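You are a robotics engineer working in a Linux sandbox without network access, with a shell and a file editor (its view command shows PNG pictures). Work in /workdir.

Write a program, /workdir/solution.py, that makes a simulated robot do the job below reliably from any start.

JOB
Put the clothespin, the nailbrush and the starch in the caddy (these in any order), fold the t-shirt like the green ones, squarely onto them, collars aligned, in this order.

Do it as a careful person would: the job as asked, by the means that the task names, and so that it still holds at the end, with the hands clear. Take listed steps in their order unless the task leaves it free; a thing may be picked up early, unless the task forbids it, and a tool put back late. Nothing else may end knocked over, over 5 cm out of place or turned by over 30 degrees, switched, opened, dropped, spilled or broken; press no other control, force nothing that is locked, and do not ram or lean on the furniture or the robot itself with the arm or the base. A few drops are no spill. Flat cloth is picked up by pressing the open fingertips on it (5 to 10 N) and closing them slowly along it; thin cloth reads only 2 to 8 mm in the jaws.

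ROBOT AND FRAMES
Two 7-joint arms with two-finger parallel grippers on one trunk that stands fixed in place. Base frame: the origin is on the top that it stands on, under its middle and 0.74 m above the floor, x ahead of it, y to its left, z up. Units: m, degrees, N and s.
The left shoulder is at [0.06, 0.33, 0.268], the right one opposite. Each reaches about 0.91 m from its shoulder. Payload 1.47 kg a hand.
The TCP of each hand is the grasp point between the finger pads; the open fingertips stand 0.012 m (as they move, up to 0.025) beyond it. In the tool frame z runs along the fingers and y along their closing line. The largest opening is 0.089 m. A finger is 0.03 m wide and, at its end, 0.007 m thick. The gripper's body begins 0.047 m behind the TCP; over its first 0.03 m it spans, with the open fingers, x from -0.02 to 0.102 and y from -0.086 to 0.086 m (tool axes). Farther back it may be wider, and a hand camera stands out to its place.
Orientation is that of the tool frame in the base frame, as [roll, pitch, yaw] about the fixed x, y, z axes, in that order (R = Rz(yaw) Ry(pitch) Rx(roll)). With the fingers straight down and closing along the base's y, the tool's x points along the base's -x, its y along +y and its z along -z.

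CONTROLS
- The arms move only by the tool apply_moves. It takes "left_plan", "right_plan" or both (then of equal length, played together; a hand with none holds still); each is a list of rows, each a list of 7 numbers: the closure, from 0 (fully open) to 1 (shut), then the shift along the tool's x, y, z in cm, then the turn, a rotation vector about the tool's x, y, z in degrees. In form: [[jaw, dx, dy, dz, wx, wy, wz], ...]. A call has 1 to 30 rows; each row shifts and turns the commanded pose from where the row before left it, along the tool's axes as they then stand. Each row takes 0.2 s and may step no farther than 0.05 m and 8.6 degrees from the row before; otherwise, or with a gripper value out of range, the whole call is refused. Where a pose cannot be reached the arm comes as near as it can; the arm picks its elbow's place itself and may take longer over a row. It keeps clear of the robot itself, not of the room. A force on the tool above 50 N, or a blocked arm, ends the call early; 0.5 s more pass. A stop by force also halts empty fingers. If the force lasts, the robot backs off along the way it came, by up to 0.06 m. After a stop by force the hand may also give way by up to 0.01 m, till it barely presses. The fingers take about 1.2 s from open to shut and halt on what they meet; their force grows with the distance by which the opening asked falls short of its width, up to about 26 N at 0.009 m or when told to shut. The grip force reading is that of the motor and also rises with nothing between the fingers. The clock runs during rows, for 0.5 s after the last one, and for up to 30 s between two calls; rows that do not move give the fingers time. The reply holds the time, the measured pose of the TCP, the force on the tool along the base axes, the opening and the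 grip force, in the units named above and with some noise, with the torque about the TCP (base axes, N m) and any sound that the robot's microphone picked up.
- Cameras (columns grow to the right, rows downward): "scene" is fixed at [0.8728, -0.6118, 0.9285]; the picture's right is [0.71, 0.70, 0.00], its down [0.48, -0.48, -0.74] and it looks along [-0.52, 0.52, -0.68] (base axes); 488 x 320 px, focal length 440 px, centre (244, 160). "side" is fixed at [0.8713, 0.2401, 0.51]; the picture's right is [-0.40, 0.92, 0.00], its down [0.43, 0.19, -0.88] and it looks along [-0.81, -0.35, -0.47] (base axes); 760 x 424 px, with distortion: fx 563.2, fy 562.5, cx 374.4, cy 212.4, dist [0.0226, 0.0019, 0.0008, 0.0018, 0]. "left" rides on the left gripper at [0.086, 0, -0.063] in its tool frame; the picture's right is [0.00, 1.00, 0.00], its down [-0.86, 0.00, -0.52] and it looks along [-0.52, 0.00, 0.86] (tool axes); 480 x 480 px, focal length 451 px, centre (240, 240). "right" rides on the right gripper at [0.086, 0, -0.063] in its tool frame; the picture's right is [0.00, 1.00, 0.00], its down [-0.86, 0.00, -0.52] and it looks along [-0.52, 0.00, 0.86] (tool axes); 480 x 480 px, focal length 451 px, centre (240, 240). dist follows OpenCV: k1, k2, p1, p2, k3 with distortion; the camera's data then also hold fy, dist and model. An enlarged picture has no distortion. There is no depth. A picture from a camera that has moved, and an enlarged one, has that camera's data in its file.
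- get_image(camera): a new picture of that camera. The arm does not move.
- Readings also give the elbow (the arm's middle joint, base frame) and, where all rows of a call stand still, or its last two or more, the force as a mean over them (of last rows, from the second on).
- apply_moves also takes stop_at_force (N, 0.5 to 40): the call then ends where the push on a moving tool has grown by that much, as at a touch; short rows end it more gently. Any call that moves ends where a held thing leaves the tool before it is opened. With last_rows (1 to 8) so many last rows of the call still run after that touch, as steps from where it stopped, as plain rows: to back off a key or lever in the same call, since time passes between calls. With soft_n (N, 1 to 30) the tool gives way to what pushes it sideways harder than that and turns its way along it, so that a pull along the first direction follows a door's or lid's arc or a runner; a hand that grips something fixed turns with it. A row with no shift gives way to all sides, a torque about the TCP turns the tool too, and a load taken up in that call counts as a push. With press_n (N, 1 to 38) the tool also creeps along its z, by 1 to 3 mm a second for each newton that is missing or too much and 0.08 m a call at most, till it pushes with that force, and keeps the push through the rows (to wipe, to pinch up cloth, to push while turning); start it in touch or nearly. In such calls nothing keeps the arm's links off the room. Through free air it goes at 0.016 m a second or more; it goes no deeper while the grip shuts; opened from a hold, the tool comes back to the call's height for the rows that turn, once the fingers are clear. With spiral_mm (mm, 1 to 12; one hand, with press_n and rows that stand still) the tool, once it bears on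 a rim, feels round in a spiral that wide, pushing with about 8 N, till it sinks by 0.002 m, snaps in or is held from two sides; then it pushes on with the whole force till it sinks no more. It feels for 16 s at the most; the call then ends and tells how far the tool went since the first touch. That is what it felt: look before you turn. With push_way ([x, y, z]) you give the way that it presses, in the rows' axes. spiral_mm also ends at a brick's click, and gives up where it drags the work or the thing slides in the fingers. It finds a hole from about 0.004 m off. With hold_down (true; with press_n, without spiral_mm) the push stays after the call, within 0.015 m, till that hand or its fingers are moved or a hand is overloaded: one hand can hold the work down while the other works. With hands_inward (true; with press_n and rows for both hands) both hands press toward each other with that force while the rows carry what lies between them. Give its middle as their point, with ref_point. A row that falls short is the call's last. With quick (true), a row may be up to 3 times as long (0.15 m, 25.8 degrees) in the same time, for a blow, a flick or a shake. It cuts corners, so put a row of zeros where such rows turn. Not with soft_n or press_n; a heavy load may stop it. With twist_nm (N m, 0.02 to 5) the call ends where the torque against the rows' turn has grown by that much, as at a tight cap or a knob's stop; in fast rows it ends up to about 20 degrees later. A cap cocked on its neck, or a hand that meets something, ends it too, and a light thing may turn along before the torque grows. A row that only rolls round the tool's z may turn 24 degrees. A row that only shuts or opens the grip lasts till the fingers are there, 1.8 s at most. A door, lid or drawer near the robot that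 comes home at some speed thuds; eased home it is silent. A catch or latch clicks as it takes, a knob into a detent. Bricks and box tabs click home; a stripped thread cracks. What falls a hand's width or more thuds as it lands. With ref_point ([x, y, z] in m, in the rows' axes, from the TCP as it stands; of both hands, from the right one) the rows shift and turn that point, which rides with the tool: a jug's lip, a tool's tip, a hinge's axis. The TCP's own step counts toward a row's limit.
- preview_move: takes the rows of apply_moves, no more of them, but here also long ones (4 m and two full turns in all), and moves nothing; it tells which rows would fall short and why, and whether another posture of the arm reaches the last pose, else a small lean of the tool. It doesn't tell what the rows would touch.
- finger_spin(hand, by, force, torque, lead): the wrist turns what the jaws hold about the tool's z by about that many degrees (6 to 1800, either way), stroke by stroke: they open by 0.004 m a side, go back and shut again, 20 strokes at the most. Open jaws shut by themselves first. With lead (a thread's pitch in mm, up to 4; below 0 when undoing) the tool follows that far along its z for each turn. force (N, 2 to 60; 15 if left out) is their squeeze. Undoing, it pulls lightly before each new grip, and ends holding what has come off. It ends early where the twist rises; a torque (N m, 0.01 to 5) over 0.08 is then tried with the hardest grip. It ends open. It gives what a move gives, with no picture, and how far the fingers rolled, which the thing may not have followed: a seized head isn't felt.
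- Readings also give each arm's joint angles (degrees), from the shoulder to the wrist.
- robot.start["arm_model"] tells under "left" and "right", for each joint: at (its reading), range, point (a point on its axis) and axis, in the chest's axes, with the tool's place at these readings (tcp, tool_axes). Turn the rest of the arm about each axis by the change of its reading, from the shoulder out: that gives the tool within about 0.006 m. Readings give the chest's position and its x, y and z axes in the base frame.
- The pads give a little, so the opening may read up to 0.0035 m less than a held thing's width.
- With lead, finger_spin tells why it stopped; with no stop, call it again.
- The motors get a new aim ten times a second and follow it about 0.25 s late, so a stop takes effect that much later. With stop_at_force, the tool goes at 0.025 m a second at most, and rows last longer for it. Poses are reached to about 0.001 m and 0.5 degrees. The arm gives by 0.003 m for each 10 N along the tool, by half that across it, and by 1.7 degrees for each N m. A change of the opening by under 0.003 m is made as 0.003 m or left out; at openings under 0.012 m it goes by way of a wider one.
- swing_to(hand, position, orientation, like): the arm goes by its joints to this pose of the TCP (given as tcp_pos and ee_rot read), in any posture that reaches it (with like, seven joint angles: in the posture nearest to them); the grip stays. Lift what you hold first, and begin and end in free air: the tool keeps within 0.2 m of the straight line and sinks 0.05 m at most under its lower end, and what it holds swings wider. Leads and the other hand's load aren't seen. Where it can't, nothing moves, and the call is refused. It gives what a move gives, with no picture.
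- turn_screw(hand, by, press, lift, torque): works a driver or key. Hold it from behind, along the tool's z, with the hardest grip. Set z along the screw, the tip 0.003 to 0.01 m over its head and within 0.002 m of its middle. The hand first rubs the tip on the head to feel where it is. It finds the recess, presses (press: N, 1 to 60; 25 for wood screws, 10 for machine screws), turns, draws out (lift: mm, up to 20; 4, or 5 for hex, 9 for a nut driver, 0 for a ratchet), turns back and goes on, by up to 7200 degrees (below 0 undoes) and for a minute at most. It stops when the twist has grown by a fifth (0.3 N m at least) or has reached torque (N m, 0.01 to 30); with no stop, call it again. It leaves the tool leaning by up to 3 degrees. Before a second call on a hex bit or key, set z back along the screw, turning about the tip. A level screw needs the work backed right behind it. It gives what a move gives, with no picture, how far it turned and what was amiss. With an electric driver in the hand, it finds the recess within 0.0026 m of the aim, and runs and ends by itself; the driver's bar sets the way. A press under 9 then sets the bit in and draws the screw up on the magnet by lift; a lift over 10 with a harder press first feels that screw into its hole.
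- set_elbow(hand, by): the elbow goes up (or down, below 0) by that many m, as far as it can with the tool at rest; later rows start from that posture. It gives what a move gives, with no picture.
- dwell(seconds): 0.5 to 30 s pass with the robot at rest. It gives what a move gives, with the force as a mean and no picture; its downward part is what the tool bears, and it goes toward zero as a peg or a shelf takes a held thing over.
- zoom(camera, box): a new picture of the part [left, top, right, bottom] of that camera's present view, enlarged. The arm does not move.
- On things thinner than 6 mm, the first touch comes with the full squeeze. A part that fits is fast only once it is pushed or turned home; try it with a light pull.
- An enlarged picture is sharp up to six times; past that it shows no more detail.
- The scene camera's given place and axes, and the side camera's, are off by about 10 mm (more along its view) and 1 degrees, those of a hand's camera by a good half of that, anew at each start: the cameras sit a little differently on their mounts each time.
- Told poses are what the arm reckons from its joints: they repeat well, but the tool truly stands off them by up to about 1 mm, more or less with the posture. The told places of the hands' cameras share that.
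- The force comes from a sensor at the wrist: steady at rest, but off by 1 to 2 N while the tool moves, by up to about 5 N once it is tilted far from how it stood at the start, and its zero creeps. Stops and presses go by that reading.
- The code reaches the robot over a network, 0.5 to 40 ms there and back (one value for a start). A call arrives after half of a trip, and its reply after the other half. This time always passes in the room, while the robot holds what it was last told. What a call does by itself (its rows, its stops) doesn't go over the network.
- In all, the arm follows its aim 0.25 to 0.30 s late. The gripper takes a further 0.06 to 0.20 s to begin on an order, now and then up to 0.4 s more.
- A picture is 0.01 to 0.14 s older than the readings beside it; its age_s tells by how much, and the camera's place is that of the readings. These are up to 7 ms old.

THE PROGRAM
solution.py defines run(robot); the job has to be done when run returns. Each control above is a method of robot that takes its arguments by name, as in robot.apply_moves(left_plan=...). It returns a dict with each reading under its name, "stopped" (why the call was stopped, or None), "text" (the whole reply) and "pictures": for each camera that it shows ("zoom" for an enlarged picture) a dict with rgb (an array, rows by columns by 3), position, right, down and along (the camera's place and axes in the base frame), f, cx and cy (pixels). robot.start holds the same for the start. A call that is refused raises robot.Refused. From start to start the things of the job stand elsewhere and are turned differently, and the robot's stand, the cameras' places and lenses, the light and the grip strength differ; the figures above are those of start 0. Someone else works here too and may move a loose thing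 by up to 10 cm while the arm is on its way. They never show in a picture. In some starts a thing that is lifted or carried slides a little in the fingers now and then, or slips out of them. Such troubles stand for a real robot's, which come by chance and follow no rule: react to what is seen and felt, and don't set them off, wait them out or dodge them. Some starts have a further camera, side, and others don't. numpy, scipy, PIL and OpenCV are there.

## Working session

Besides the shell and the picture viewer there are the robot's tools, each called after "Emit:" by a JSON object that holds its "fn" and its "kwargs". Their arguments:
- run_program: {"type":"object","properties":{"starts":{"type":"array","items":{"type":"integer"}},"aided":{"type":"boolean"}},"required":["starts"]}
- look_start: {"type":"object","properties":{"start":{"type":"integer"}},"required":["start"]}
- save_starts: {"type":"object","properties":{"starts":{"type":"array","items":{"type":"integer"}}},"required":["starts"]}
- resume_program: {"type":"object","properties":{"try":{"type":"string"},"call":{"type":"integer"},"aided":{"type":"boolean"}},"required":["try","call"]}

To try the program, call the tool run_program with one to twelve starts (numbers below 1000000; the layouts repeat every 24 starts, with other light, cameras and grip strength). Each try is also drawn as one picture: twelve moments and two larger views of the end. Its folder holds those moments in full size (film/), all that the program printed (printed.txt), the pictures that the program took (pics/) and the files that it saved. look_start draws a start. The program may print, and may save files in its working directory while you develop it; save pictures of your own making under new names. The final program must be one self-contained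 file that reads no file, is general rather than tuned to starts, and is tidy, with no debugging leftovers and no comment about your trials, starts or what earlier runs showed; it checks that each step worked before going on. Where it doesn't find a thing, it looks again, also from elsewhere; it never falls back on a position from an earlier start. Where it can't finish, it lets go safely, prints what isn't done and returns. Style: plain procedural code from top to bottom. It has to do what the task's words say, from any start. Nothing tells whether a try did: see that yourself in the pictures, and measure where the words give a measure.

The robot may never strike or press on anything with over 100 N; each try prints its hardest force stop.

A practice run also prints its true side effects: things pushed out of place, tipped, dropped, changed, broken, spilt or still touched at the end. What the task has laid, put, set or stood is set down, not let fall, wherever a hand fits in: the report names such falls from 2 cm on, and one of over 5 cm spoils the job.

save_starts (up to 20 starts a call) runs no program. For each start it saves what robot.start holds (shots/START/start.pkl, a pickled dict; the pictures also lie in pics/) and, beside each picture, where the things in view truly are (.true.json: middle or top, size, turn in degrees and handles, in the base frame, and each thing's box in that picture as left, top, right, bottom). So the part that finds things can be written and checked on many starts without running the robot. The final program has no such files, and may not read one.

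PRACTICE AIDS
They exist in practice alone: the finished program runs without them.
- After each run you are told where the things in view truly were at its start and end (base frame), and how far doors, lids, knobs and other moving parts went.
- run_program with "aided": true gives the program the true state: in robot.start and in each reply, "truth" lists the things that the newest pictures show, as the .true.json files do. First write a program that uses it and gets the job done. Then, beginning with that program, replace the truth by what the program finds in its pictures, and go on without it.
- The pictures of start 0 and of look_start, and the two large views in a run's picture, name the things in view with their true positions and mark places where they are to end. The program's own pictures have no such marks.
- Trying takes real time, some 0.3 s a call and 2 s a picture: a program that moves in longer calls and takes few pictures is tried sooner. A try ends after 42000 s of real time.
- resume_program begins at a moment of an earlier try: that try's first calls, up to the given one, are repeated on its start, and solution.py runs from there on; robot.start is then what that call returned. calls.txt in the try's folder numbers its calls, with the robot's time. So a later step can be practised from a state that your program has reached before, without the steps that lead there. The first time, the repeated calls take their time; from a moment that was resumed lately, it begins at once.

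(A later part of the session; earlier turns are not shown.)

```bash
cd /workdir && cat src/a_head.py src/b_move.py
```

```text
import contextlib
import heapq
import itertools

import cv2
import numpy as np
from scipy.ndimage import gaussian_filter1d, uniform_filter1d
from scipy.optimize import least_squares
from scipy.spatial.transform import Rotation

LEFT, RIGHT = HANDS = ("left", "right")
SHOULDER = {LEFT: np.array([0.06, 0.33]), RIGHT: np.array([0.06, -0.33])}
SHOULDER_Z = 0.268
MAST = np.array([-0.02, 0.0])
CAMERA_IN_TOOL = np.array([0.086, 0.0, -0.063])
FINGERS_DOWN = Rotation.from_euler("xyz", [180, 0, 180], degrees=True)
MAX_OPENING = 0.089
TIP = 0.025  # the fingertips stand this far beyond the TCP at small openings

# Length, width and height of the rigid things.
SIZE = {
    "starch": (0.066, 0.036, 0.026),
    "nailbrush": (0.078, 0.030, 0.024),
    "clothespin": (0.085, 0.022, 0.016),
    "caddy": (0.150, 0.135, 0.042),
    "pile": (0.218, 0.184, 0.038),
}
PILE_TOP = 0.042

# The robot, its last readings, the openings asked and the camera mount errors.
state = {}


# ---------------------------------------------------------------- geometry

def unit(v):
    return np.asarray(v, float) / max(np.linalg.norm(v), 1e-9)


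def direction(degrees):
    return np.array([np.cos(np.radians(degrees)), np.sin(np.radians(degrees))])


def angle_of(v):
    return np.degrees(np.arctan2(v[1], v[0]))


def left_of(v):
    return np.array([-v[1], v[0]])


def distance(a, b):
    return float(np.linalg.norm(np.asarray(a)[:2] - np.asarray(b)[:2]))


def box_along(points, axis):
    """Middle, length and width of the box round the points that lies along axis."""
    axes = np.array([axis, left_of(axis)])
    low, high = (points @ axes.T).min(0), (points @ axes.T).max(0)
    return (low + high) / 2 @ axes, *(high - low)


def tightest_axis(points):
    """The long direction of the smallest rectangle round the points."""
    _, (a, b), turn = cv2.minAreaRect(np.float32(points * 1000))
    return direction(turn if a > b else turn + 90)


def area_of(polygon):
    return cv2.contourArea(np.float32(polygon))


def depth_in(polygon, point):
    """Distance of the point from the polygon's edge, below zero outside."""
    return cv2.pointPolygonTest(np.float32(polygon * 1000), tuple(map(float, point[:2] * 1000)), True) / 1000


# ---------------------------------------------------------------- arm poses
# A pose is [x, y, z, yaw, lean x, lean y, opening]. The yaw is not wrapped, since the wrist cannot
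# turn through its stop; the jaws close across it and the camera sits on its back side. The lean is
# the way, in degrees, in which the fingers point off the vertical.

class NotDone(Exception):
    """A step could not be done."""


def attitude(pose):
    lean = Rotation.from_rotvec([pose[5], -pose[4], 0], degrees=True)
    return lean * Rotation.from_euler("z", pose[3], degrees=True) * FINGERS_DOWN


def fingers_of(pose):
    """The direction in which the fingers point."""
    lean = np.radians(np.hypot(*pose[4:6]))
    return np.append(np.sin(lean) * unit(pose[4:6]), -np.cos(lean))


def bearing(hand, point):
    """Direction from the shoulder to the point; the wrist's stop lies at this yaw."""
    angle = angle_of(np.asarray(point)[:2] - SHOULDER[hand])
    return (angle + 160) % 360 - 160


def pose_now(hand):
    readings = state["readings"]
    place = np.array(readings[hand + "_tcp_pos"], float)
    turn = Rotation.from_euler("xyz", readings[hand + "_ee_rot"], degrees=True)
    fingers = turn.apply([0, 0, 1])
    lean = unit(fingers[:2]) * np.degrees(np.arccos(np.clip(-fingers[2], -1, 1)))
    yaw = (attitude([0, 0, 0, 0, *lean]) * FINGERS_DOWN.inv()).inv() * turn * FINGERS_DOWN.inv()
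    yaw = yaw.as_rotvec(degrees=True)[2]
    wrist = readings[hand + "_joint angles"][6] * (1 if hand == LEFT else -1)
    yaw += 360 * np.round((bearing(hand, place) + 180 + wrist - yaw) / 360)
    return np.array([*place, yaw, *lean, state["opening"][hand]])


def arm_at(hand, pose):
    """The flange's place from the shoulder, the span from shoulder to wrist, and how far out the elbow stands."""
    fingers = fingers_of(pose)
    flange = pose[:3] - 0.247 * fingers - np.append(SHOULDER[hand], SHOULDER_Z)
    wrist = flange - 0.076 * unit(flange - (flange @ fingers) * fingers)
    span = np.linalg.norm(wrist)
    rise = np.arcsin(wrist[2] / span) + np.arccos(np.clip((span ** 2 - 0.0346) / (0.595 * span), -1, 1))
    return flange, span, 0.298 * np.cos(rise)


def in_reach(hand, pose):
    """True where the arm is neither stretched out nor has its elbow far behind the shoulder."""
    flange, span, elbow = arm_at(hand, pose)
    return 0.125 < span < 0.615 and np.hypot(*flange[:2]) > 0.188 and elbow > (-0.15 if hand == LEFT else -0.11)


def hover(hand, pose, rise):
    """The pose with the fingertips raised, leaning so that the elbow keeps off a wall behind the robot."""
    for lean in range(0, 40, 3):
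        raised = np.array([*pose[:4], pose[4] - lean, *pose[5:]])
        raised[:3] += TIP * (fingers_of(pose) - fingers_of(raised)) + (0, 0, rise)
        flange, _, elbow = arm_at(hand, raised)
        if elbow > -0.115 or not 12 < pose[3] - bearing(hand, SHOULDER[hand] + flange[:2]) < 348:
            break
    return raised


def pose_at(hand, point, z, yaw, opening, lean=(0, 0), leeway=84):
    """The pose with the fingertips at the point and height, leaning no more than the arm needs."""
    outward = unit(np.asarray(point) - SHOULDER[hand])
    for extra in sorted(range(-min(leeway, 60), leeway + 1, 3), key=abs):
        pose = np.array([*point, z, yaw, *(np.asarray(lean) + extra * outward), opening])
        pose[:3] -= TIP * fingers_of(pose)
        if in_reach(hand, pose):
            return pose
    raise NotDone(f"the {hand} hand does not reach {np.round(point, 2)}")


def pinch_pose(hand, point, z, yaw, opening, tilt=0):
    """A pose in which both fingertips come down at once: it leans only about the closing line."""
    point = MAST + max(distance(point, MAST), 0.104) * unit(point - MAST)
    changes = itertools.product(range(-36, 37, 3), range(-60, 61, 10))
    for extra, turn in sorted(changes, key=lambda change: abs(change[0]) + 0.4 * abs(change[1])):
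        rise = 0.015 * abs(np.sin(np.radians(tilt + extra)))
        pose = np.array([*point, z + rise, yaw + turn, *((tilt + extra) * direction(yaw + turn)), opening])
        pose[:3] -= TIP * fingers_of(pose)
        if in_reach(hand, pose) and 15 < pose[3] - bearing(hand, point) < 345:
            return pose
    raise NotDone(f"the {hand} hand does not reach {np.round(point, 2)}")


def wound(hand, point, yaw):
    """The same yaw, within the wrist's range."""
    return bearing(hand, point) + (yaw - bearing(hand, point)) % 360


def half_turns(hand, stations):
    """The half turns to add to the yaws of (point, yaw) stations to keep the wrist off its stop."""
    wrist = [yaw - bearing(hand, point) for point, yaw in stations]
    return 180 * round(1 - (max(wrist) + min(wrist)) / 360)


def eye_pose(hand, point, z, yaw):
    """The pose in which the hand's camera stands over the point and looks straight down."""
    pose = np.array([*point, z, wound(hand, point, yaw), *(-31 * direction(yaw)), MAX_OPENING])
    pose[:3] -= attitude(pose).apply(CAMERA_IN_TOOL)
    return pose


def changed(pose, rise=0.0, opening=None, shift=(0, 0)):
    return np.array([*(pose[:2] + shift), pose[2] + rise, *pose[3:6], pose[6] if opening is None else opening])


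# ---------------------------------------------------------------- moving

def row_between(a, b):
    back = attitude(a).inv()
    closure, turn = np.clip(1 - b[6] / MAX_OPENING, 0, 1), (back * attitude(b)).as_rotvec(degrees=True)
    return [float(v) for v in (closure, *back.apply(b[:3] - a[:3]) * 100, *turn)]


def move(*legs, step=0.045, **options):
    """Go through legs, each a dict of a pose for one hand or both. True if nothing ended the move early."""
    hands = [hand for hand in HANDS if any(hand in leg for leg in legs)]
    paths, turn = {hand: [pose_now(hand)] for hand in hands}, 8.2
    if step > 0.05:
        options["quick"], turn = True, 20
    for leg in legs:
        ends = {hand: leg.get(hand, paths[hand][-1]) for hand in hands}
        gaps = {hand: ends[hand] - paths[hand][-1] for hand in hands}
        rows = max(max(np.linalg.norm(gap[:3]) / step, (abs(gap[3]) + np.linalg.norm(gap[4:6])) / turn)
                   for gap in gaps.values())
        rows = max(1, int(np.ceil(rows)))
        for hand in hands:
            paths[hand] += [ends[hand] - np.append(gaps[hand][:6], 0) * k / rows for k in range(rows)[::-1]]
    for first in range(0, len(paths[hands[0]]) - 1, 30):
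        parts = {hand: path[first:first + 31] for hand, path in paths.items()}
        plans = {hand + "_plan": list(map(row_between, part, part[1:])) for hand, part in parts.items()}
        reply = state["readings"] = state["robot"].apply_moves(**plans, **options)
        state["opening"].update({hand: part[-1][6] for hand, part in parts.items()})
        report(reply, hands, len(parts[hands[0]]) - 1)  # DEV
        if reply["stopped"] or "short by" in reply["text"]:
            return False
    return True


def carry(*legs, **options):
    if not move(*legs, **options):
        raise NotDone(f"a move ended early ({state['readings']['stopped'] or 'out of reach'})")


def travel(hand, pose):
    """Take the hand to the pose through free air, with the elbow upright. True if it got there."""
    if tips_now(hand)[2] < 0.13:
        move({hand: hover(hand, pose_now(hand), 0.14 - tips_now(hand)[2])}, step=0.1)
    high, side = hover(hand, pose, max(0, 0.165 - pose[2])), 1 if hand == LEFT else -1
    heading = bearing(hand, high[:3] - 0.247 * fingers_of(high))
    upright = [-side * heading, -10, 0, 110, 0, 80, side * (high[3] - heading - 180)]
    try:
        state["readings"] = state["robot"].swing_to(
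            hand=hand, position=high[:3].tolist(), like=list(map(float, upright)),
            orientation=attitude(high).as_euler("xyz", degrees=True).tolist())
        log("  swung", hand, np.round(upright), state["readings"][hand + "_joint angles"], state["readings"]["time_s"], state["readings"]["stopped"] or "", (pose_now(hand) - high)[:6].round(3))  # DEV
    except state["robot"].Refused:
        log("refused", hand, high.round(2))  # DEV
        move({hand: high}, stop_at_force=12)
    if state["readings"]["stopped"]:
        return False
    gap = np.abs(pose - pose_now(hand))
    return max(gap[:3].max(), gap[3:6].max() / 1000, gap[6]) < 0.003 or move({hand: pose})


def opening_of(hand):
    return state["readings"][hand + "_opening"]


def tips_now(hand):
    pose = pose_now(hand)
    return pose[:3] + TIP * fingers_of(pose)


def park(hand):
    side = 1 if hand == LEFT else -1
    travel(hand, pose_at(hand, (0.4, 0.45 * side), 0.22, 180 - 60 * side, MAX_OPENING))
```

```bash
cd /workdir && cat src/g_pile.py src/h_run.py
```

```text
# ---------------------------------------------------------------- onto the pile

PUSH_JAWS = 0.07
SPINE_GRIPS = {LEFT: (0.07, 8), RIGHT: (-0.07, -12)}  # each hand's place across the folded shirt, and its tilt


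def follow_pile(near, covered):
    """Find the pile again close to a point, with the shirt on it or without. Gives the view."""
    view = look_down(LEFT, near, 0.5)
    mask = view["masks"]["pile"] | (shirt_mask(view) if covered else 0)
    patches = [patch for patch in outlines(view, mask, SIZE["pile"][2], bridge=0.016) if area_of(patch) > 0.025]
    if not patches:
        look_at_pile(PILE_LOOKOUTS)
        return view
    outline, before = min(patches, key=lambda patch: distance(patch.mean(0), near)), state["pile"]["frame"][2]
    angle = before + (angle_of(tightest_axis(outline)) - before + 45) % 90 - 45
    axis = direction(angle)
    middle = box_along(outline, axis)[0]
    state["pile"] = dict(middle=middle, axis=axis, frame=np.append(middle - 0.109 * axis, angle))
    log("pile now", middle.round(3), round(angle, 1), "aim", np.round(near, 3), state.get("greens"))  # DEV
    return view


def push_pose(middle, facing, depth, slant, flip, tilt):
    """The left hand's pose with both fingertips against a side of the pile, or None where it has no such pose."""
    point = middle - direction(facing + slant) * (depth / 2 + 0.017) / np.cos(np.radians(slant))
    if tilt and point[0] < 0.1:  # tilted here, the forearm could meet a wall behind the robot
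        return None
    cramped = np.clip(0.225 - distance(point, SHOULDER[LEFT]), 0, 0.03) * unit(point - SHOULDER[LEFT])
    point = point + 0.5 * (cramped @ direction(facing + 90)) * direction(facing + 90)
    yaw, lean = wound(LEFT, point, facing + flip), tilt * direction(facing) - 200 * cramped
    try:
        pose = pose_at(LEFT, point, -0.0045 if tilt else -0.002, yaw, PUSH_JAWS, lean, leeway=6)
    except NotDone:
        return None
    rise = np.abs(direction(yaw - angle_of(pose[4:6]))) @ (0.015, 0.042) * np.sin(np.radians(np.hypot(*pose[4:6])))
    return changed(pose, rise) if 15 < yaw - bearing(LEFT, point) < 345 else None


def next_push(target, heading, obstacles, tilt, failed):
    """The first of a few straight pushes that take the pile to the target: its kind, its poses and the pile's shift."""
    pile = state["pile"]
    rim = evenly(footprint(pile, "pile"), 0.015) - pile["middle"]
    steered = pile["frame"][2] + np.clip((heading - pile["frame"][2] + 180) % 360 - 180, -6, 6) - 2

    def crowding(middle):
        return max(0.085 - depth_in(state["table"], middle),
                   *(depths_in(obstacle, rim + middle).max() + 0.02 for obstacle in obstacles))

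    allowed, order = np.clip(crowding(pile["middle"]), 0, 0.05) + 0.002, itertools.count()
    queue, seen = [(0.0, 0, 0.0, pile["middle"], None)], set()
    while queue and len(seen) < 300:
        _, _, cost, middle, first = heapq.heappop(queue)
        if first and distance(middle, target) <= 0.018:
            return first
        if tuple(middle // 0.035) in seen:
            continue
        seen.add(tuple(middle // 0.035))
        straight = np.clip((angle_of(target - middle) - steered + 45) % 90 - 45, -15, 15)
        for side, slant, flip in itertools.product(range(4), (0, -7, 7, -15, 15, straight), (0, 180)):
            facing, poses, span = steered + 90 * side, [], 1.0
            for length in np.arange(-0.03, 0.42, 0.015):
                shift = length * direction(facing + slant)
                poses.append(push_pose(middle + shift, facing, SIZE["pile"][side % 2], slant, flip, tilt))
                if poses[-1] is None or length > 0.01 and crowding(middle + shift) > allowed:
                    break
                span = min(span, arm_at(LEFT, poses[-1])[1])
                if length > 0.01:
                    spent = cost + 1 + 0.015 * abs(slant) + length + (0 if first else 0.7 * failed.count((side, flip)))
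                    spent += 20 * max(0, 0.21 - distance(poses[0], SHOULDER[LEFT])) + 60 * max(0, 0.145 - span)
                    left = distance(middle + shift, target)
                    heapq.heappush(queue, (spent + (1 + left if left > 0.018 else 5 * left), next(order), spent,
                                           middle + shift, first or ((side, flip), poses[:], shift)))
    raise NotDone("there is no way to push the pile")


def push(poses, way):
    """Bring the fingers down beside the pile and go through the poses. True if nothing stopped them."""
    if not travel(LEFT, hover(LEFT, poses[0], 0.13)):
        return False
    move({LEFT: hover(LEFT, poses[0], 0.05)})
    move({LEFT: poses[0]}, stop_at_force=6)
    raised = pose_now(LEFT)[2] - poses[0][2]
    pushed = raised < 0.012 and move(*({LEFT: changed(pose, raised * (raised > 0.002))} for pose in poses[1:]))
    move({LEFT: changed(pose_now(LEFT), 0.004, shift=-0.025 * way)})
    return pushed


def push_pile(target, heading, bundle=None):
    """Slide the pile over the table to the target, past the folded shirt or else with the shirt on it."""
    covered, failed = bundle is None, []
    obstacles = robot_footprints() + ([] if covered else [bundle])
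    for pushes in itertools.count():
        if distance(state["pile"]["middle"], target) < min(0.025 + 0.003 * pushes, 0.042):
            return
        if pushes == 9:
            raise NotDone("the pile does not slide to its place")
        t0 = time.time()  # DEV
        kind, poses, shift = next_push(target, heading, obstacles, 13 if covered else 0, failed)
        log("push", shift.round(3), round((angle_of(shift) - state["pile"]["frame"][2]) % 360), round(time.time() - t0, 1))  # DEV
        if not push(poses, unit(shift)):
            failed.append(kind)
        follow_pile(state["pile"]["middle"] + shift, covered)


def spine_poses(frame, z, lean=0):
    """Poses of both shut hands close together across a frame, leaning apart."""
    return {hand: pose_at(hand, placed(frame, (0, across)), z, frame[2] + 270, 0, (-lean, -tilt) @ axes_of(frame))
            for hand, (across, tilt) in SPINE_GRIPS.items()}


def lay_on_pile(frame, outline):
    """Hang the folded shirt from its spine and lay it on the pile like a page, so that its front comes up."""
    pinch({hand: pinch_pose(hand, placed(frame, (0.01, across)), 0.014, frame[2] + 270, 0.04, tilt)
           for hand, (across, tilt) in SPINE_GRIPS.items()}, force=8)
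    length, pile = in_frame(frame, outline)[:, 0].max(), state["pile"]["frame"]
    hang = length - 0.031
    end = np.append(placed(pile, (0.096 + length / 2 - hang, 0)), pile[2] % 360 - 180)
    log("lay", frame.round(3), round(length, 3), end.round(3))  # DEV

    def shifted(start, along):
        return np.append(placed(start, (along, 0)), start[2])

    lifted, above = shifted(frame, 0.11), shifted(end, -hang - 0.007)
    carry(spine_poses(shifted(frame, 0.037), 0.08),
          *(spine_poses(lifted + (above - lifted) * share, PILE_TOP + hang + 0.04) for share in np.linspace(0, 1, 5)))
    watch([*above[:2], 0.17], 0.2, "over")  # DEV
    carry(*(spine_poses(end + (above - end) * share, PILE_TOP + 0.016 + rise * hang, lean) for share, rise, lean in
            ((0.96, 0.85, 3), (0.72, 0.62, 11), (0.36, 0.32, 20), (0.11, 0.1, 25), (0, 0, 28))), step=0.03)
    release(HANDS)
    park(RIGHT)


def fault_on_pile():
    """What is amiss with the shirt on the pile, or None."""
    frame = state["pile"]["frame"]
    view = look_down(LEFT, state["pile"]["middle"], 0.5)
    outline = shirt_outline(view, PILE_TOP + 0.016, bridge=0.045)
    watch([*state["pile"]["middle"], 0.04], 0.17, "res")  # DEV
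    suns = [patch.mean(0) for patch in outlines(view, view["masks"]["sun"], PILE_TOP + 0.03)
            if outline is not None and area_of(patch) > 0.001 and depth_in(outline, patch.mean(0)) > 0.01]
    if not suns:
        return "the t-shirt's front does not show on the pile"
    local = in_frame(frame, evenly(outline, 0.002))
    beyond = np.array([FOLDED.min(0) - local.min(0), local.max(0) - FOLDED.max(0)]) - (0.005, 0.002)
    beside = local[np.abs(local[:, 0] - 0.1) < 0.085, 1]
    log("result", beyond.round(3).tolist(), "fill", round(area_of(outline) / np.prod(np.ptp(local, axis=0)), 3), "sun", in_frame(frame, suns[0]).round(3), "out", [len(s) and float(round(s.max() - np.median(s), 3)) for s in (beside[beside > 0], -beside[beside < 0])])  # DEV
    if max(np.abs(beyond).max(), np.abs(beyond.sum(0)).max()) > 0.025:
        return "the t-shirt's edges are off the pile's"
    sticks_out = max(side.max() - np.median(side) for side in (beside[beside > 0], -beside[beside < 0]))
    if sticks_out > 0.015 or area_of(outline) < 0.78 * np.prod(np.ptp(local, axis=0)):
        return "the t-shirt is not square"
    if abs(in_frame(frame, suns[0])[1]) > 0.025:
        return "the t-shirt's front is not in the middle"
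    return None




# ---------------------------------------------------------------- the job

DOCK = np.array([0.385, 0.3])  # about here both hands reach over the pile


def make_room():
    """Choose the working place and slide the caddy off it. Stops before that if the pile cannot be fetched."""
    next_push(DOCK, 180, robot_footprints(), 0, [])
    state["work"], shift = plan_room()
    log("room", state["work"].round(3), shift.round(3))  # DEV
    slide_caddy(state["caddy"]["middle"] + shift)


def bring_pile(frame, outline):
    """Only the left hand reaches the pile where it stands, so slide it next to the folded shirt."""
    look_at_pile([state["pile"]["middle"], *PILE_LOOKOUTS])
    pile = state["pile"]
    state.setdefault("pile home", (pile["middle"], pile["frame"][2]))
    breadth = (footprint(pile, "pile") - pile["middle"])[:, 1].max()
    bundle = footprint(dict(middle=placed(frame, (0.11, 0)), axis=direction(frame[2])), "pile")
    heading = np.clip(state["pile home"][1] % 360, 163, 197)
    push_pile(np.array([DOCK[0], outline[:, 1].max() + 0.07 + breadth]), heading, bundle)


def clear_pile():
    """Take the shirt off the pile if it lies there, and slide the pile back to where it stood."""
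    put_down()
    if "pile home" in state:
        outline = overview()[1]
        for _ in range(3):
            if depths_in(footprint(state["pile"], "pile"), outline).max() < 0:
                break
            fetch_shirt(outline)
            outline = overview()[1]
        look_at_pile([state["pile"]["middle"], *PILE_LOOKOUTS])
        push_pile(*state["pile home"], hull_of(outline)[::15])


def stack_shirt():
    """Fold the shirt onto the pile, anew where it comes out badly. Gives what is amiss in the end, or None."""
    state["holds left"] = 26
    for tries_left in (2, 1, 0):
        try:
            frame, outline = fold_shirt()
            watch([*outline.mean(0), 0.02], 0.17)  # DEV
            tag("dock")  # DEV
            bring_pile(frame, outline)
            tag("lay")  # DEV
            lay_on_pile(frame, outline)
        except NotDone as mishap:
            fault = str(mishap)
        else:
            fault = fault_on_pile()
            log("fault", fault)  # DEV
            fault = "forced" if V.pop("redo", False) else None if V.get("keep") else fault  # DEV
            if fault is None or tries_left == 0:
                tag("home")  # DEV
                push_pile(*state["pile home"])
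                return fault
        tag("undo")  # DEV
        clear_pile()
    return fault


def let_go():
    """Lower whatever the hands still hold until it bears, and take them out of the way."""
    for hand in HANDS:
        if opening_of(hand) > state["opening"][hand] + 0.002:
            move({hand: changed(pose_now(hand), -tips_now(hand)[2])}, stop_at_force=5)
            release([hand])
        park(hand)


def attempt(step, *arguments):
    """Do a step. Gives what is amiss after it, or None."""
    try:
        return step(*arguments)
    except (NotDone, state["robot"].Refused) as mishap:
        log(traceback.format_exc())  # DEV
        let_go()
        return str(mishap)
    except (Exception, SystemExit):  # DEV
        log(traceback.format_exc())  # DEV
        state["stop"] = True; return "dev"  # DEV


def run(robot):
    state.clear()
    state.update(robot=robot, readings=robot.start, opening={hand: MAX_OPENING for hand in HANDS},
                 mount={hand: np.zeros(6) for hand in HANDS}, greys={hand: np.zeros((0, 3)) for hand in HANDS})
    variants(robot)  # DEV
    tag("survey")  # DEV
    fault = attempt(survey)
    tag("items")  # DEV
    fault = fault or attempt(fill_caddy)
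    if fault:
        print(f"Not done: the caddy is not filled and the t-shirt is not folded, since {fault}.")
        return
    home = state["caddy"]["middle"]
    tag("room")  # DEV
    fault = attempt(make_room) or attempt(stack_shirt)
    if fault:
        print(f"Not done: the t-shirt does not lie neatly on the pile in its place, since {fault}.")
    tag("back")  # DEV
    if state.get("stop"): return  # DEV
    if not fault: fault_on_pile()  # DEV
    park(LEFT)
    fault = attempt(slide_caddy, home)
    if fault:
        print(f"Not done: the caddy is not back in its place, since {fault}.")
    park(RIGHT)
```

```bash
cd /workdir && cat src/e_shapes.py; cat sub.py; cat tsweep.py; cat offp.py
```

```text
# ---------------------------------------------------------------- shapes of the shirt and the pile
# A frame is [x, y, angle]. A shirt's frame stands on the middle of its near end and points to the collar.

def mirrored(half):
    half = np.array(half)
    return np.vstack([half * (1, -1), half[::-1]])


FLAT = mirrored([(0, 0.156), (0.24, 0.161), (0.228, 0.2), (0.312, 0.253), (0.379, 0.135), (0.412, 0.066),
                 (0.425, 0.053), (0.414, 0.01)])
FOLDED = mirrored([(0, 0.084), (0.198, 0.092), (0.208, 0.06), (0.218, 0.05), (0.208, 0.01)])


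def axes_of(frame):
    return np.array([direction(frame[2]), direction(frame[2] + 90)])


def placed(frame, points):
    return frame[:2] + np.asarray(points) @ axes_of(frame)


def in_frame(frame, points):
    return (points - frame[:2]) @ axes_of(frame).T


def evenly(outline, step):
    """The outline, anticlockwise, as points at equal steps."""
    if cv2.contourArea(np.float32(outline), True) < 0:
        outline = outline[::-1]
    ring = np.vstack([outline, outline[:1]])
    gone = np.append(0, np.cumsum(np.linalg.norm(np.diff(ring, axis=0), axis=1)))
    return np.column_stack([np.interp(np.arange(0, gone[-1], step), gone, ring[:, k]) for k in (0, 1)])


def gaps_to(polygon, points):
    """Distances of the points from the polygon's edge."""
    edges = np.roll(polygon, -1, 0) - polygon
    offsets = points[:, None] - polygon
    share = np.clip((offsets * edges).sum(2) / ((edges ** 2).sum(1) + 1e-12), 0, 1)
    return np.linalg.norm(offsets - share[..., None] * edges, axis=2).min(1)


def depths_in(convex, points):
    """How deep the points lie in an anticlockwise convex polygon, below zero outside."""
    inward = np.array([left_of(unit(edge)) for edge in np.roll(convex, -1, 0) - convex])
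    return (points @ inward.T - (convex * inward).sum(1)).min(1)


def fit_frame(outline, shape, guess):
    """The frame near the guess in which the shape matches the outline, and the mean gap that is left."""
    points, frame = evenly(outline, 0.006), np.array(guess, float)
    for softness in (0.02, 0.004):
        frame = least_squares(lambda f: gaps_to(shape, in_frame(f, points)), frame, loss="cauchy",
                              f_scale=softness, x_scale=(0.01, 0.01, 3)).x
    return frame, gaps_to(shape, in_frame(frame, points)).mean()


def folded_frame(outline):
    """The frame of a folded shirt, told by the collar's two tips."""
    middle, axis = box_along(outline, tightest_axis(outline))[0], angle_of(tightest_axis(outline))
    guesses = [(*(middle - 0.109 * direction(turn)), turn) for turn in axis + np.arange(0, 360, 90)]
    return np.array(min(guesses, key=lambda guess: fit_frame(outline, FOLDED, guess)[1]))


def covered_share(outline, frame, along, across):
    """How much of a rectangle in the frame lies within the outline."""
    spots = placed(frame, list(itertools.product(np.linspace(*along, 14), np.linspace(*across, 14))))
    return np.mean([depth_in(outline, spot) > 0 for spot in spots])


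def last_inside(outline, point, way):
    """Where the line from a point within the outline leaves it."""
    while depth_in(outline, point) > 0:
        point = point + 0.001 * way
    return point


def neck_of(outline, frame):
    """The point midway between the collar's two tips, or None where they do not stand out."""
    local = in_frame(frame, evenly(outline, 0.001))
    acrosses = np.arange(-0.12, 0.1201, 0.002)
    reach = np.array([local[np.abs(local[:, 1] - across) < 0.004, 0].max(initial=-1) for across in acrosses])
    reach = np.maximum(reach, reach.max() - 0.04)
    rises = sum(np.roll(reach, 25 * side) - (np.roll(reach, 13 * side) + np.roll(reach, 35 * side)) / 2
                for side in (1, -1))
    rises = np.where(np.abs(acrosses) < 0.051, gaussian_filter1d(rises, 1.5), 0)
    k = rises.argmax()
    return placed(frame, ((reach[k - 25] + reach[k + 25]) / 2, acrosses[k])) if rises[k] > 0.011 else None


def toward(frame, neck):
    """The frame turned so that it points at the neck."""
    return frame if neck is None else np.append(frame[:2], angle_of(neck - frame[:2]))


def on_near_end(outline, frame):
    """The frame moved to the middle of the outline's near end."""
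    inside = placed(frame, (in_frame(frame, outline)[:, 0].min() + 0.05, 0))
    ahead, left = axes_of(frame)
    middle = (last_inside(outline, inside, left) + last_inside(outline, inside, -left)) / 2
    ends = [last_inside(outline, middle + across * left, -ahead) for across in (-0.055, -0.03, 0.03, 0.055)]
    return np.append(np.mean(ends, axis=0), frame[2])


def inward_at(outline, tip):
    """The direction from a corner into the cloth, and the share of a small disc round it that is cloth."""
    disc = [radius * direction(turn) for radius in (0.012, 0.019, 0.025) for turn in range(0, 360, 6)]
    cloth = [step for step in disc if depth_in(outline, tip + step) > 0]
    return unit(np.sum(cloth, axis=0) if cloth else outline.mean(0) - tip), len(cloth) / len(disc)


def stitch_scores(view, points):
    """For points of an outline, a millimetre apart, how dark a line of stitches runs 12 mm inside it."""
    ahead = np.roll(points, -12, 0) - np.roll(points, 12, 0)
    inward = ahead[:, ::-1] * (-1, 1) / np.linalg.norm(ahead, axis=1)[:, None]
    band = points + np.arange(0, 0.02, 0.001)[:, None, None] * inward
    place, axes = camera(view)
    rays = (np.dstack([band, np.full(band.shape[:2], 0.004)]) - place) @ axes
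    pixels = np.float32(rays[..., :2] / rays[..., 2:] * view["f"] + (view["cx"] - 0.5, view["cy"] - 0.5))
    light = cv2.remap(np.log(np.float32(view["rgb"][..., 1]) + 5), pixels, None, cv2.INTER_CUBIC)
    light = uniform_filter1d(light, 50, axis=1, mode="wrap")
    return np.max([np.minimum(light[k - 5:k - 3].mean(0), light[k + 4:k + 6].mean(0)) - light[k - 1:k + 2].mean(0)
                   for k in range(9, 14)], axis=0)


def stitched_edges(view, outline):
    """The outline's runs without a sharp turn, anticlockwise, as (start, end, length, stitch score)."""
    points = evenly(gaussian_filter1d(outline, 1.5, axis=0, mode="wrap"), 0.001)
    scores, edges = stitch_scores(view, points), []
    corners = cv2.approxPolyDP(np.float32(points * 1000), 4, True)[:, 0] / 1000
    corners = sorted(np.linalg.norm(points - corner, axis=1).argmin() for corner in corners)
    for first, last in itertools.permutations(corners, 2):
        run = np.arange(first, last + len(points) * (last < first) + 1) % len(points)
        if 70 < len(run) < 335 and len(run) < 1150 * distance(points[first], points[last]):
            slopes = np.unwrap(angle_of((points[run[20:]] - points[run[:-20]]).T), period=360)
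            if np.abs(slopes[20:] - slopes[:-20]).max() < 28 and np.ptp(slopes) < 50:
                edges.append((points[first], points[last], len(run) / 1000, np.median(scores[run][20:-20])))
    return edges


def find_hem(view, outline):
    """The two ends of the hem where it is a part of the outline, or None."""
    hems = [(a, b) for a, b, length, score in stitched_edges(view, outline)
            if length > 0.25 and score > (0.018 if 0.295 < length < 0.325 else 0.03)]
    return max(hems, key=lambda ends: distance(*ends), default=None)


def hull_of(outline):
    return evenly(cv2.convexHull(np.float32(outline))[:, 0], 0.002)


def corners_of(outline):
    return cv2.convexHull(cv2.approxPolyDP(np.float32(outline * 1000), 4, True))[:, 0] / 1000


def free_corners(view, outline):
    """The outline's corners, first those that are sharp, end a cuff and lie near the right arm."""
    cuff_ends = [end for *ends, length, score in stitched_edges(view, outline)
                 if length < 0.103 and 0.035 < score < 0.115 for end in ends]
    return sorted(corners_of(outline), key=lambda corner: (
        inward_at(outline, corner)[1] + 0.25 * distance(corner, SHOULDER[RIGHT])
        - 0.15 * any(distance(corner, end) < 0.012 for end in cuff_ends)))


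def outermost(outline, frame, angle):
    """The corner that sticks out most in this direction of the frame."""
    return max(corners_of(outline), key=lambda corner: (
        corner @ direction(frame[2] + angle) - 0.15 * inward_at(outline, corner)[1]))


def shows_print(view):
    return bool([found for found in outlines(view, view["masks"]["teal"], 0.004)
                 if area_of(found) > 0.002 and depth_in(shirt_outline(view), found.mean(0)) > 0])


# ---------------------------------------------------------------- room to work in

def table_outline(views):
    patches = [outlines(view, cv2.erode(view["masks"]["table"], np.ones((5, 5))), 0.0) for view in views]
    points = np.vstack([patch for found in patches for patch in found if area_of(patch) > 0.02])
    return cv2.approxPolyDP(cv2.convexHull(np.float32(points * 1000)), 3, True)[:, 0] / 1000


def footprint(thing, name):
    corners = np.array([(1, 1), (-1, 1), (-1, -1), (1, -1)]) * SIZE[name][:2] / 2
    return placed(np.append(thing["middle"], angle_of(thing["axis"])), corners)


def robot_footprints():
    ring = np.array([direction(turn) for turn in range(0, 360, 20)])
    return [MAST + 0.05 * ring, *(base + 0.065 * ring for base in SHOULDER.values())]


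def plan_room():
    """Where the spread shirt lies best, and the shift of the caddy that makes room for it."""
    table, bases = state["table"], np.array([SHOULDER[LEFT], SHOULDER[RIGHT]])
    fixed = [footprint(state["pile"], "pile"), *robot_footprints()]
    rim, caddy_rim = evenly(FLAT, 0.02), evenly(footprint(state["caddy"], "caddy"), 0.03)
    swept_area = np.vstack([rim, rim + (0.06, 0), *(rim[::3] * (1, share) for share in (0.2, 0.45, 0.7))])

    def faults(plan):
        caddy = footprint(state["caddy"], "caddy") + plan[3:]
        cloth, swept = placed(plan, rim), placed(plan, swept_area)
        hem = placed(plan, [(0.012, across) for across in (0.14, 0.06, -0.06, -0.14)])
        cuffs = placed(plan, [(0.3, 0.25), (0.3, -0.25)])
        return np.maximum(0, np.concatenate([
            depths_in(caddy, swept) + 0.03,
            0.1 * (depths_in(caddy, swept) + 0.075),
            *(depths_in(obstacle, swept) + 0.02 for obstacle in fixed),
            *(3 * (depths_in(obstacle, caddy_rim + plan[3:]) + 0.025) for obstacle in fixed),
            3 * (0.015 - depths_in(table, caddy)),
            0.5 * (0.015 - depths_in(table, cloth)),
            3 * (0.03 - depths_in(table, np.vstack([hem, cuffs]))),
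            4 * (0.13 - np.linalg.norm(hem - MAST, axis=1)),
            0.1 * (0.17 - np.linalg.norm(hem - MAST, axis=1)),
            2 * (0.16 - np.linalg.norm(hem[[0, -1]] - bases, axis=1)),
            [0.007 * abs(plan[2]), 0.15 * abs(plan[1]), 0.015 * np.linalg.norm(plan[3:])]]))

    fits = [least_squares(faults, (0.13, 0.01, 1, *shift), x_scale=(0.01, 0.01, 3, 0.01, 0.01), max_nfev=40)
            for shift in ((0, -0.01), (-0.05, -0.12), (0, -0.25))]
    plan = min(fits, key=lambda fit: fit.cost).x
    return plan[:3], plan[3:]
def sub(f,a,b,n=1):
    f='/workdir/'+f; s=open(f).read(); assert a in s,(f,a); open(f,'w').write(s.replace(a,b) if n==0 else s.replace(a,b,n))
def between(f,a,b,new):
    f='/workdir/'+f; s=open(f).read(); i=s.index(a); j=s.index(b,i+1) if b else len(s); open(f,'w').write(s[:i]+new+s[j:])
import sys,glob,pickle,numpy as np,cv2,collections
from off import prog
from offp import load
def runs(pat):
    for d in sorted(glob.glob(pat)):
        if d.startswith('keep'): ns,views=load(d)
        else:
            fs=[f for f in sorted(glob.glob(d+'/*.pkl'),key=lambda f:int(f.split('/')[-1].split('_')[0])) if f.endswith(('_left.pkl','_right.pkl'))]
            if len(fs)<14 or 'survey' not in fs[0]: continue
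            ns={}; exec(open('final_022.py').read(),ns); st=ns['state']; st.update(greys={h:np.zeros((0,3)) for h in('left','right')}); views=[]
            for f in fs:
                r=pickle.load(open(f,'rb')); h='left' if f.endswith('left.pkl') else 'right'; v=dict(list(r['pictures'].values())[0],hand=h,n=f.split('/')[-1][:-4]); st['mount']=r['mount']
                v['masks']=ns['colour_masks'](h,v['rgb']); views.append(v)
            st['table']=ns['table_outline'](views[:4])
        yield d,ns,views
if __name__=='__main__':
  for pat in sys.argv[1:]:
    for d,g,views in runs(pat):
        T=g['state']['table']; out=[]; low=collections.defaultdict(lambda:1)
        for k,v in enumerate(views):
            if 4<=k<10: continue
            for name,slack in(('caddy',.035),('pile',.035),('starch',.028),('nailbrush',.028),('clothespin',.028)):
                L,W,H=g['SIZE'][name]
                if (name=='pile')!=(v['hand']=='left') and k>=4: continue
                t=g['find_thing'](v,name,slack)
                if t:
                    dep=g['depth_in'](T,t['outline'].mean(0))
                    if dep<0.025: out.append(f"{v['n']}:{name} {t['middle'].round(2)} d{dep:.3f} m{t['misfit']:.3f}")
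            if v['hand']=='left':
                for o in g['outlines'](v,g['shirt_mask'](v),.004,.006)[:3]:
                    if g['area_of'](o)>.002 and g['depth_in'](T,o.mean(0))<.025: out.append(f"{v['n']}:shirt {o.mean(0).round(2)} a{g['area_of'](o):.3f}")
        print(d,len(views),out[:8],len(out),flush=True)
# offline access to the pictures of runs of the clean program
import glob,json,sys,numpy as np,cv2
from mont import mont
def load(run):
    ns={}; exec(open(run+'/solution.py').read(),ns); st=ns['state']
    st.update(mount={h:np.zeros(6) for h in('left','right')},greys={h:np.zeros((0,3)) for h in('left','right')})
    views=[]
    for f in sorted(glob.glob(run+'/pics/*.png'),key=lambda f:int(f.split('/')[-1].split('_')[0])):
        n,h=f.split('/')[-1][:-4].split('_')[:2]
        if int(n)==0 or h not in('left','right'): continue
        v=dict(json.load(open(f[:-4]+'.json')),hand=h,n=int(n),rgb=np.ascontiguousarray(cv2.imread(f)[...,::-1]))
        v['masks']=ns['colour_masks'](h,v['rgb']); views.append(v)
    ns['calibrate'](views[:10]); st['table']=ns['table_outline'](views[:4])
    return ns,views
```

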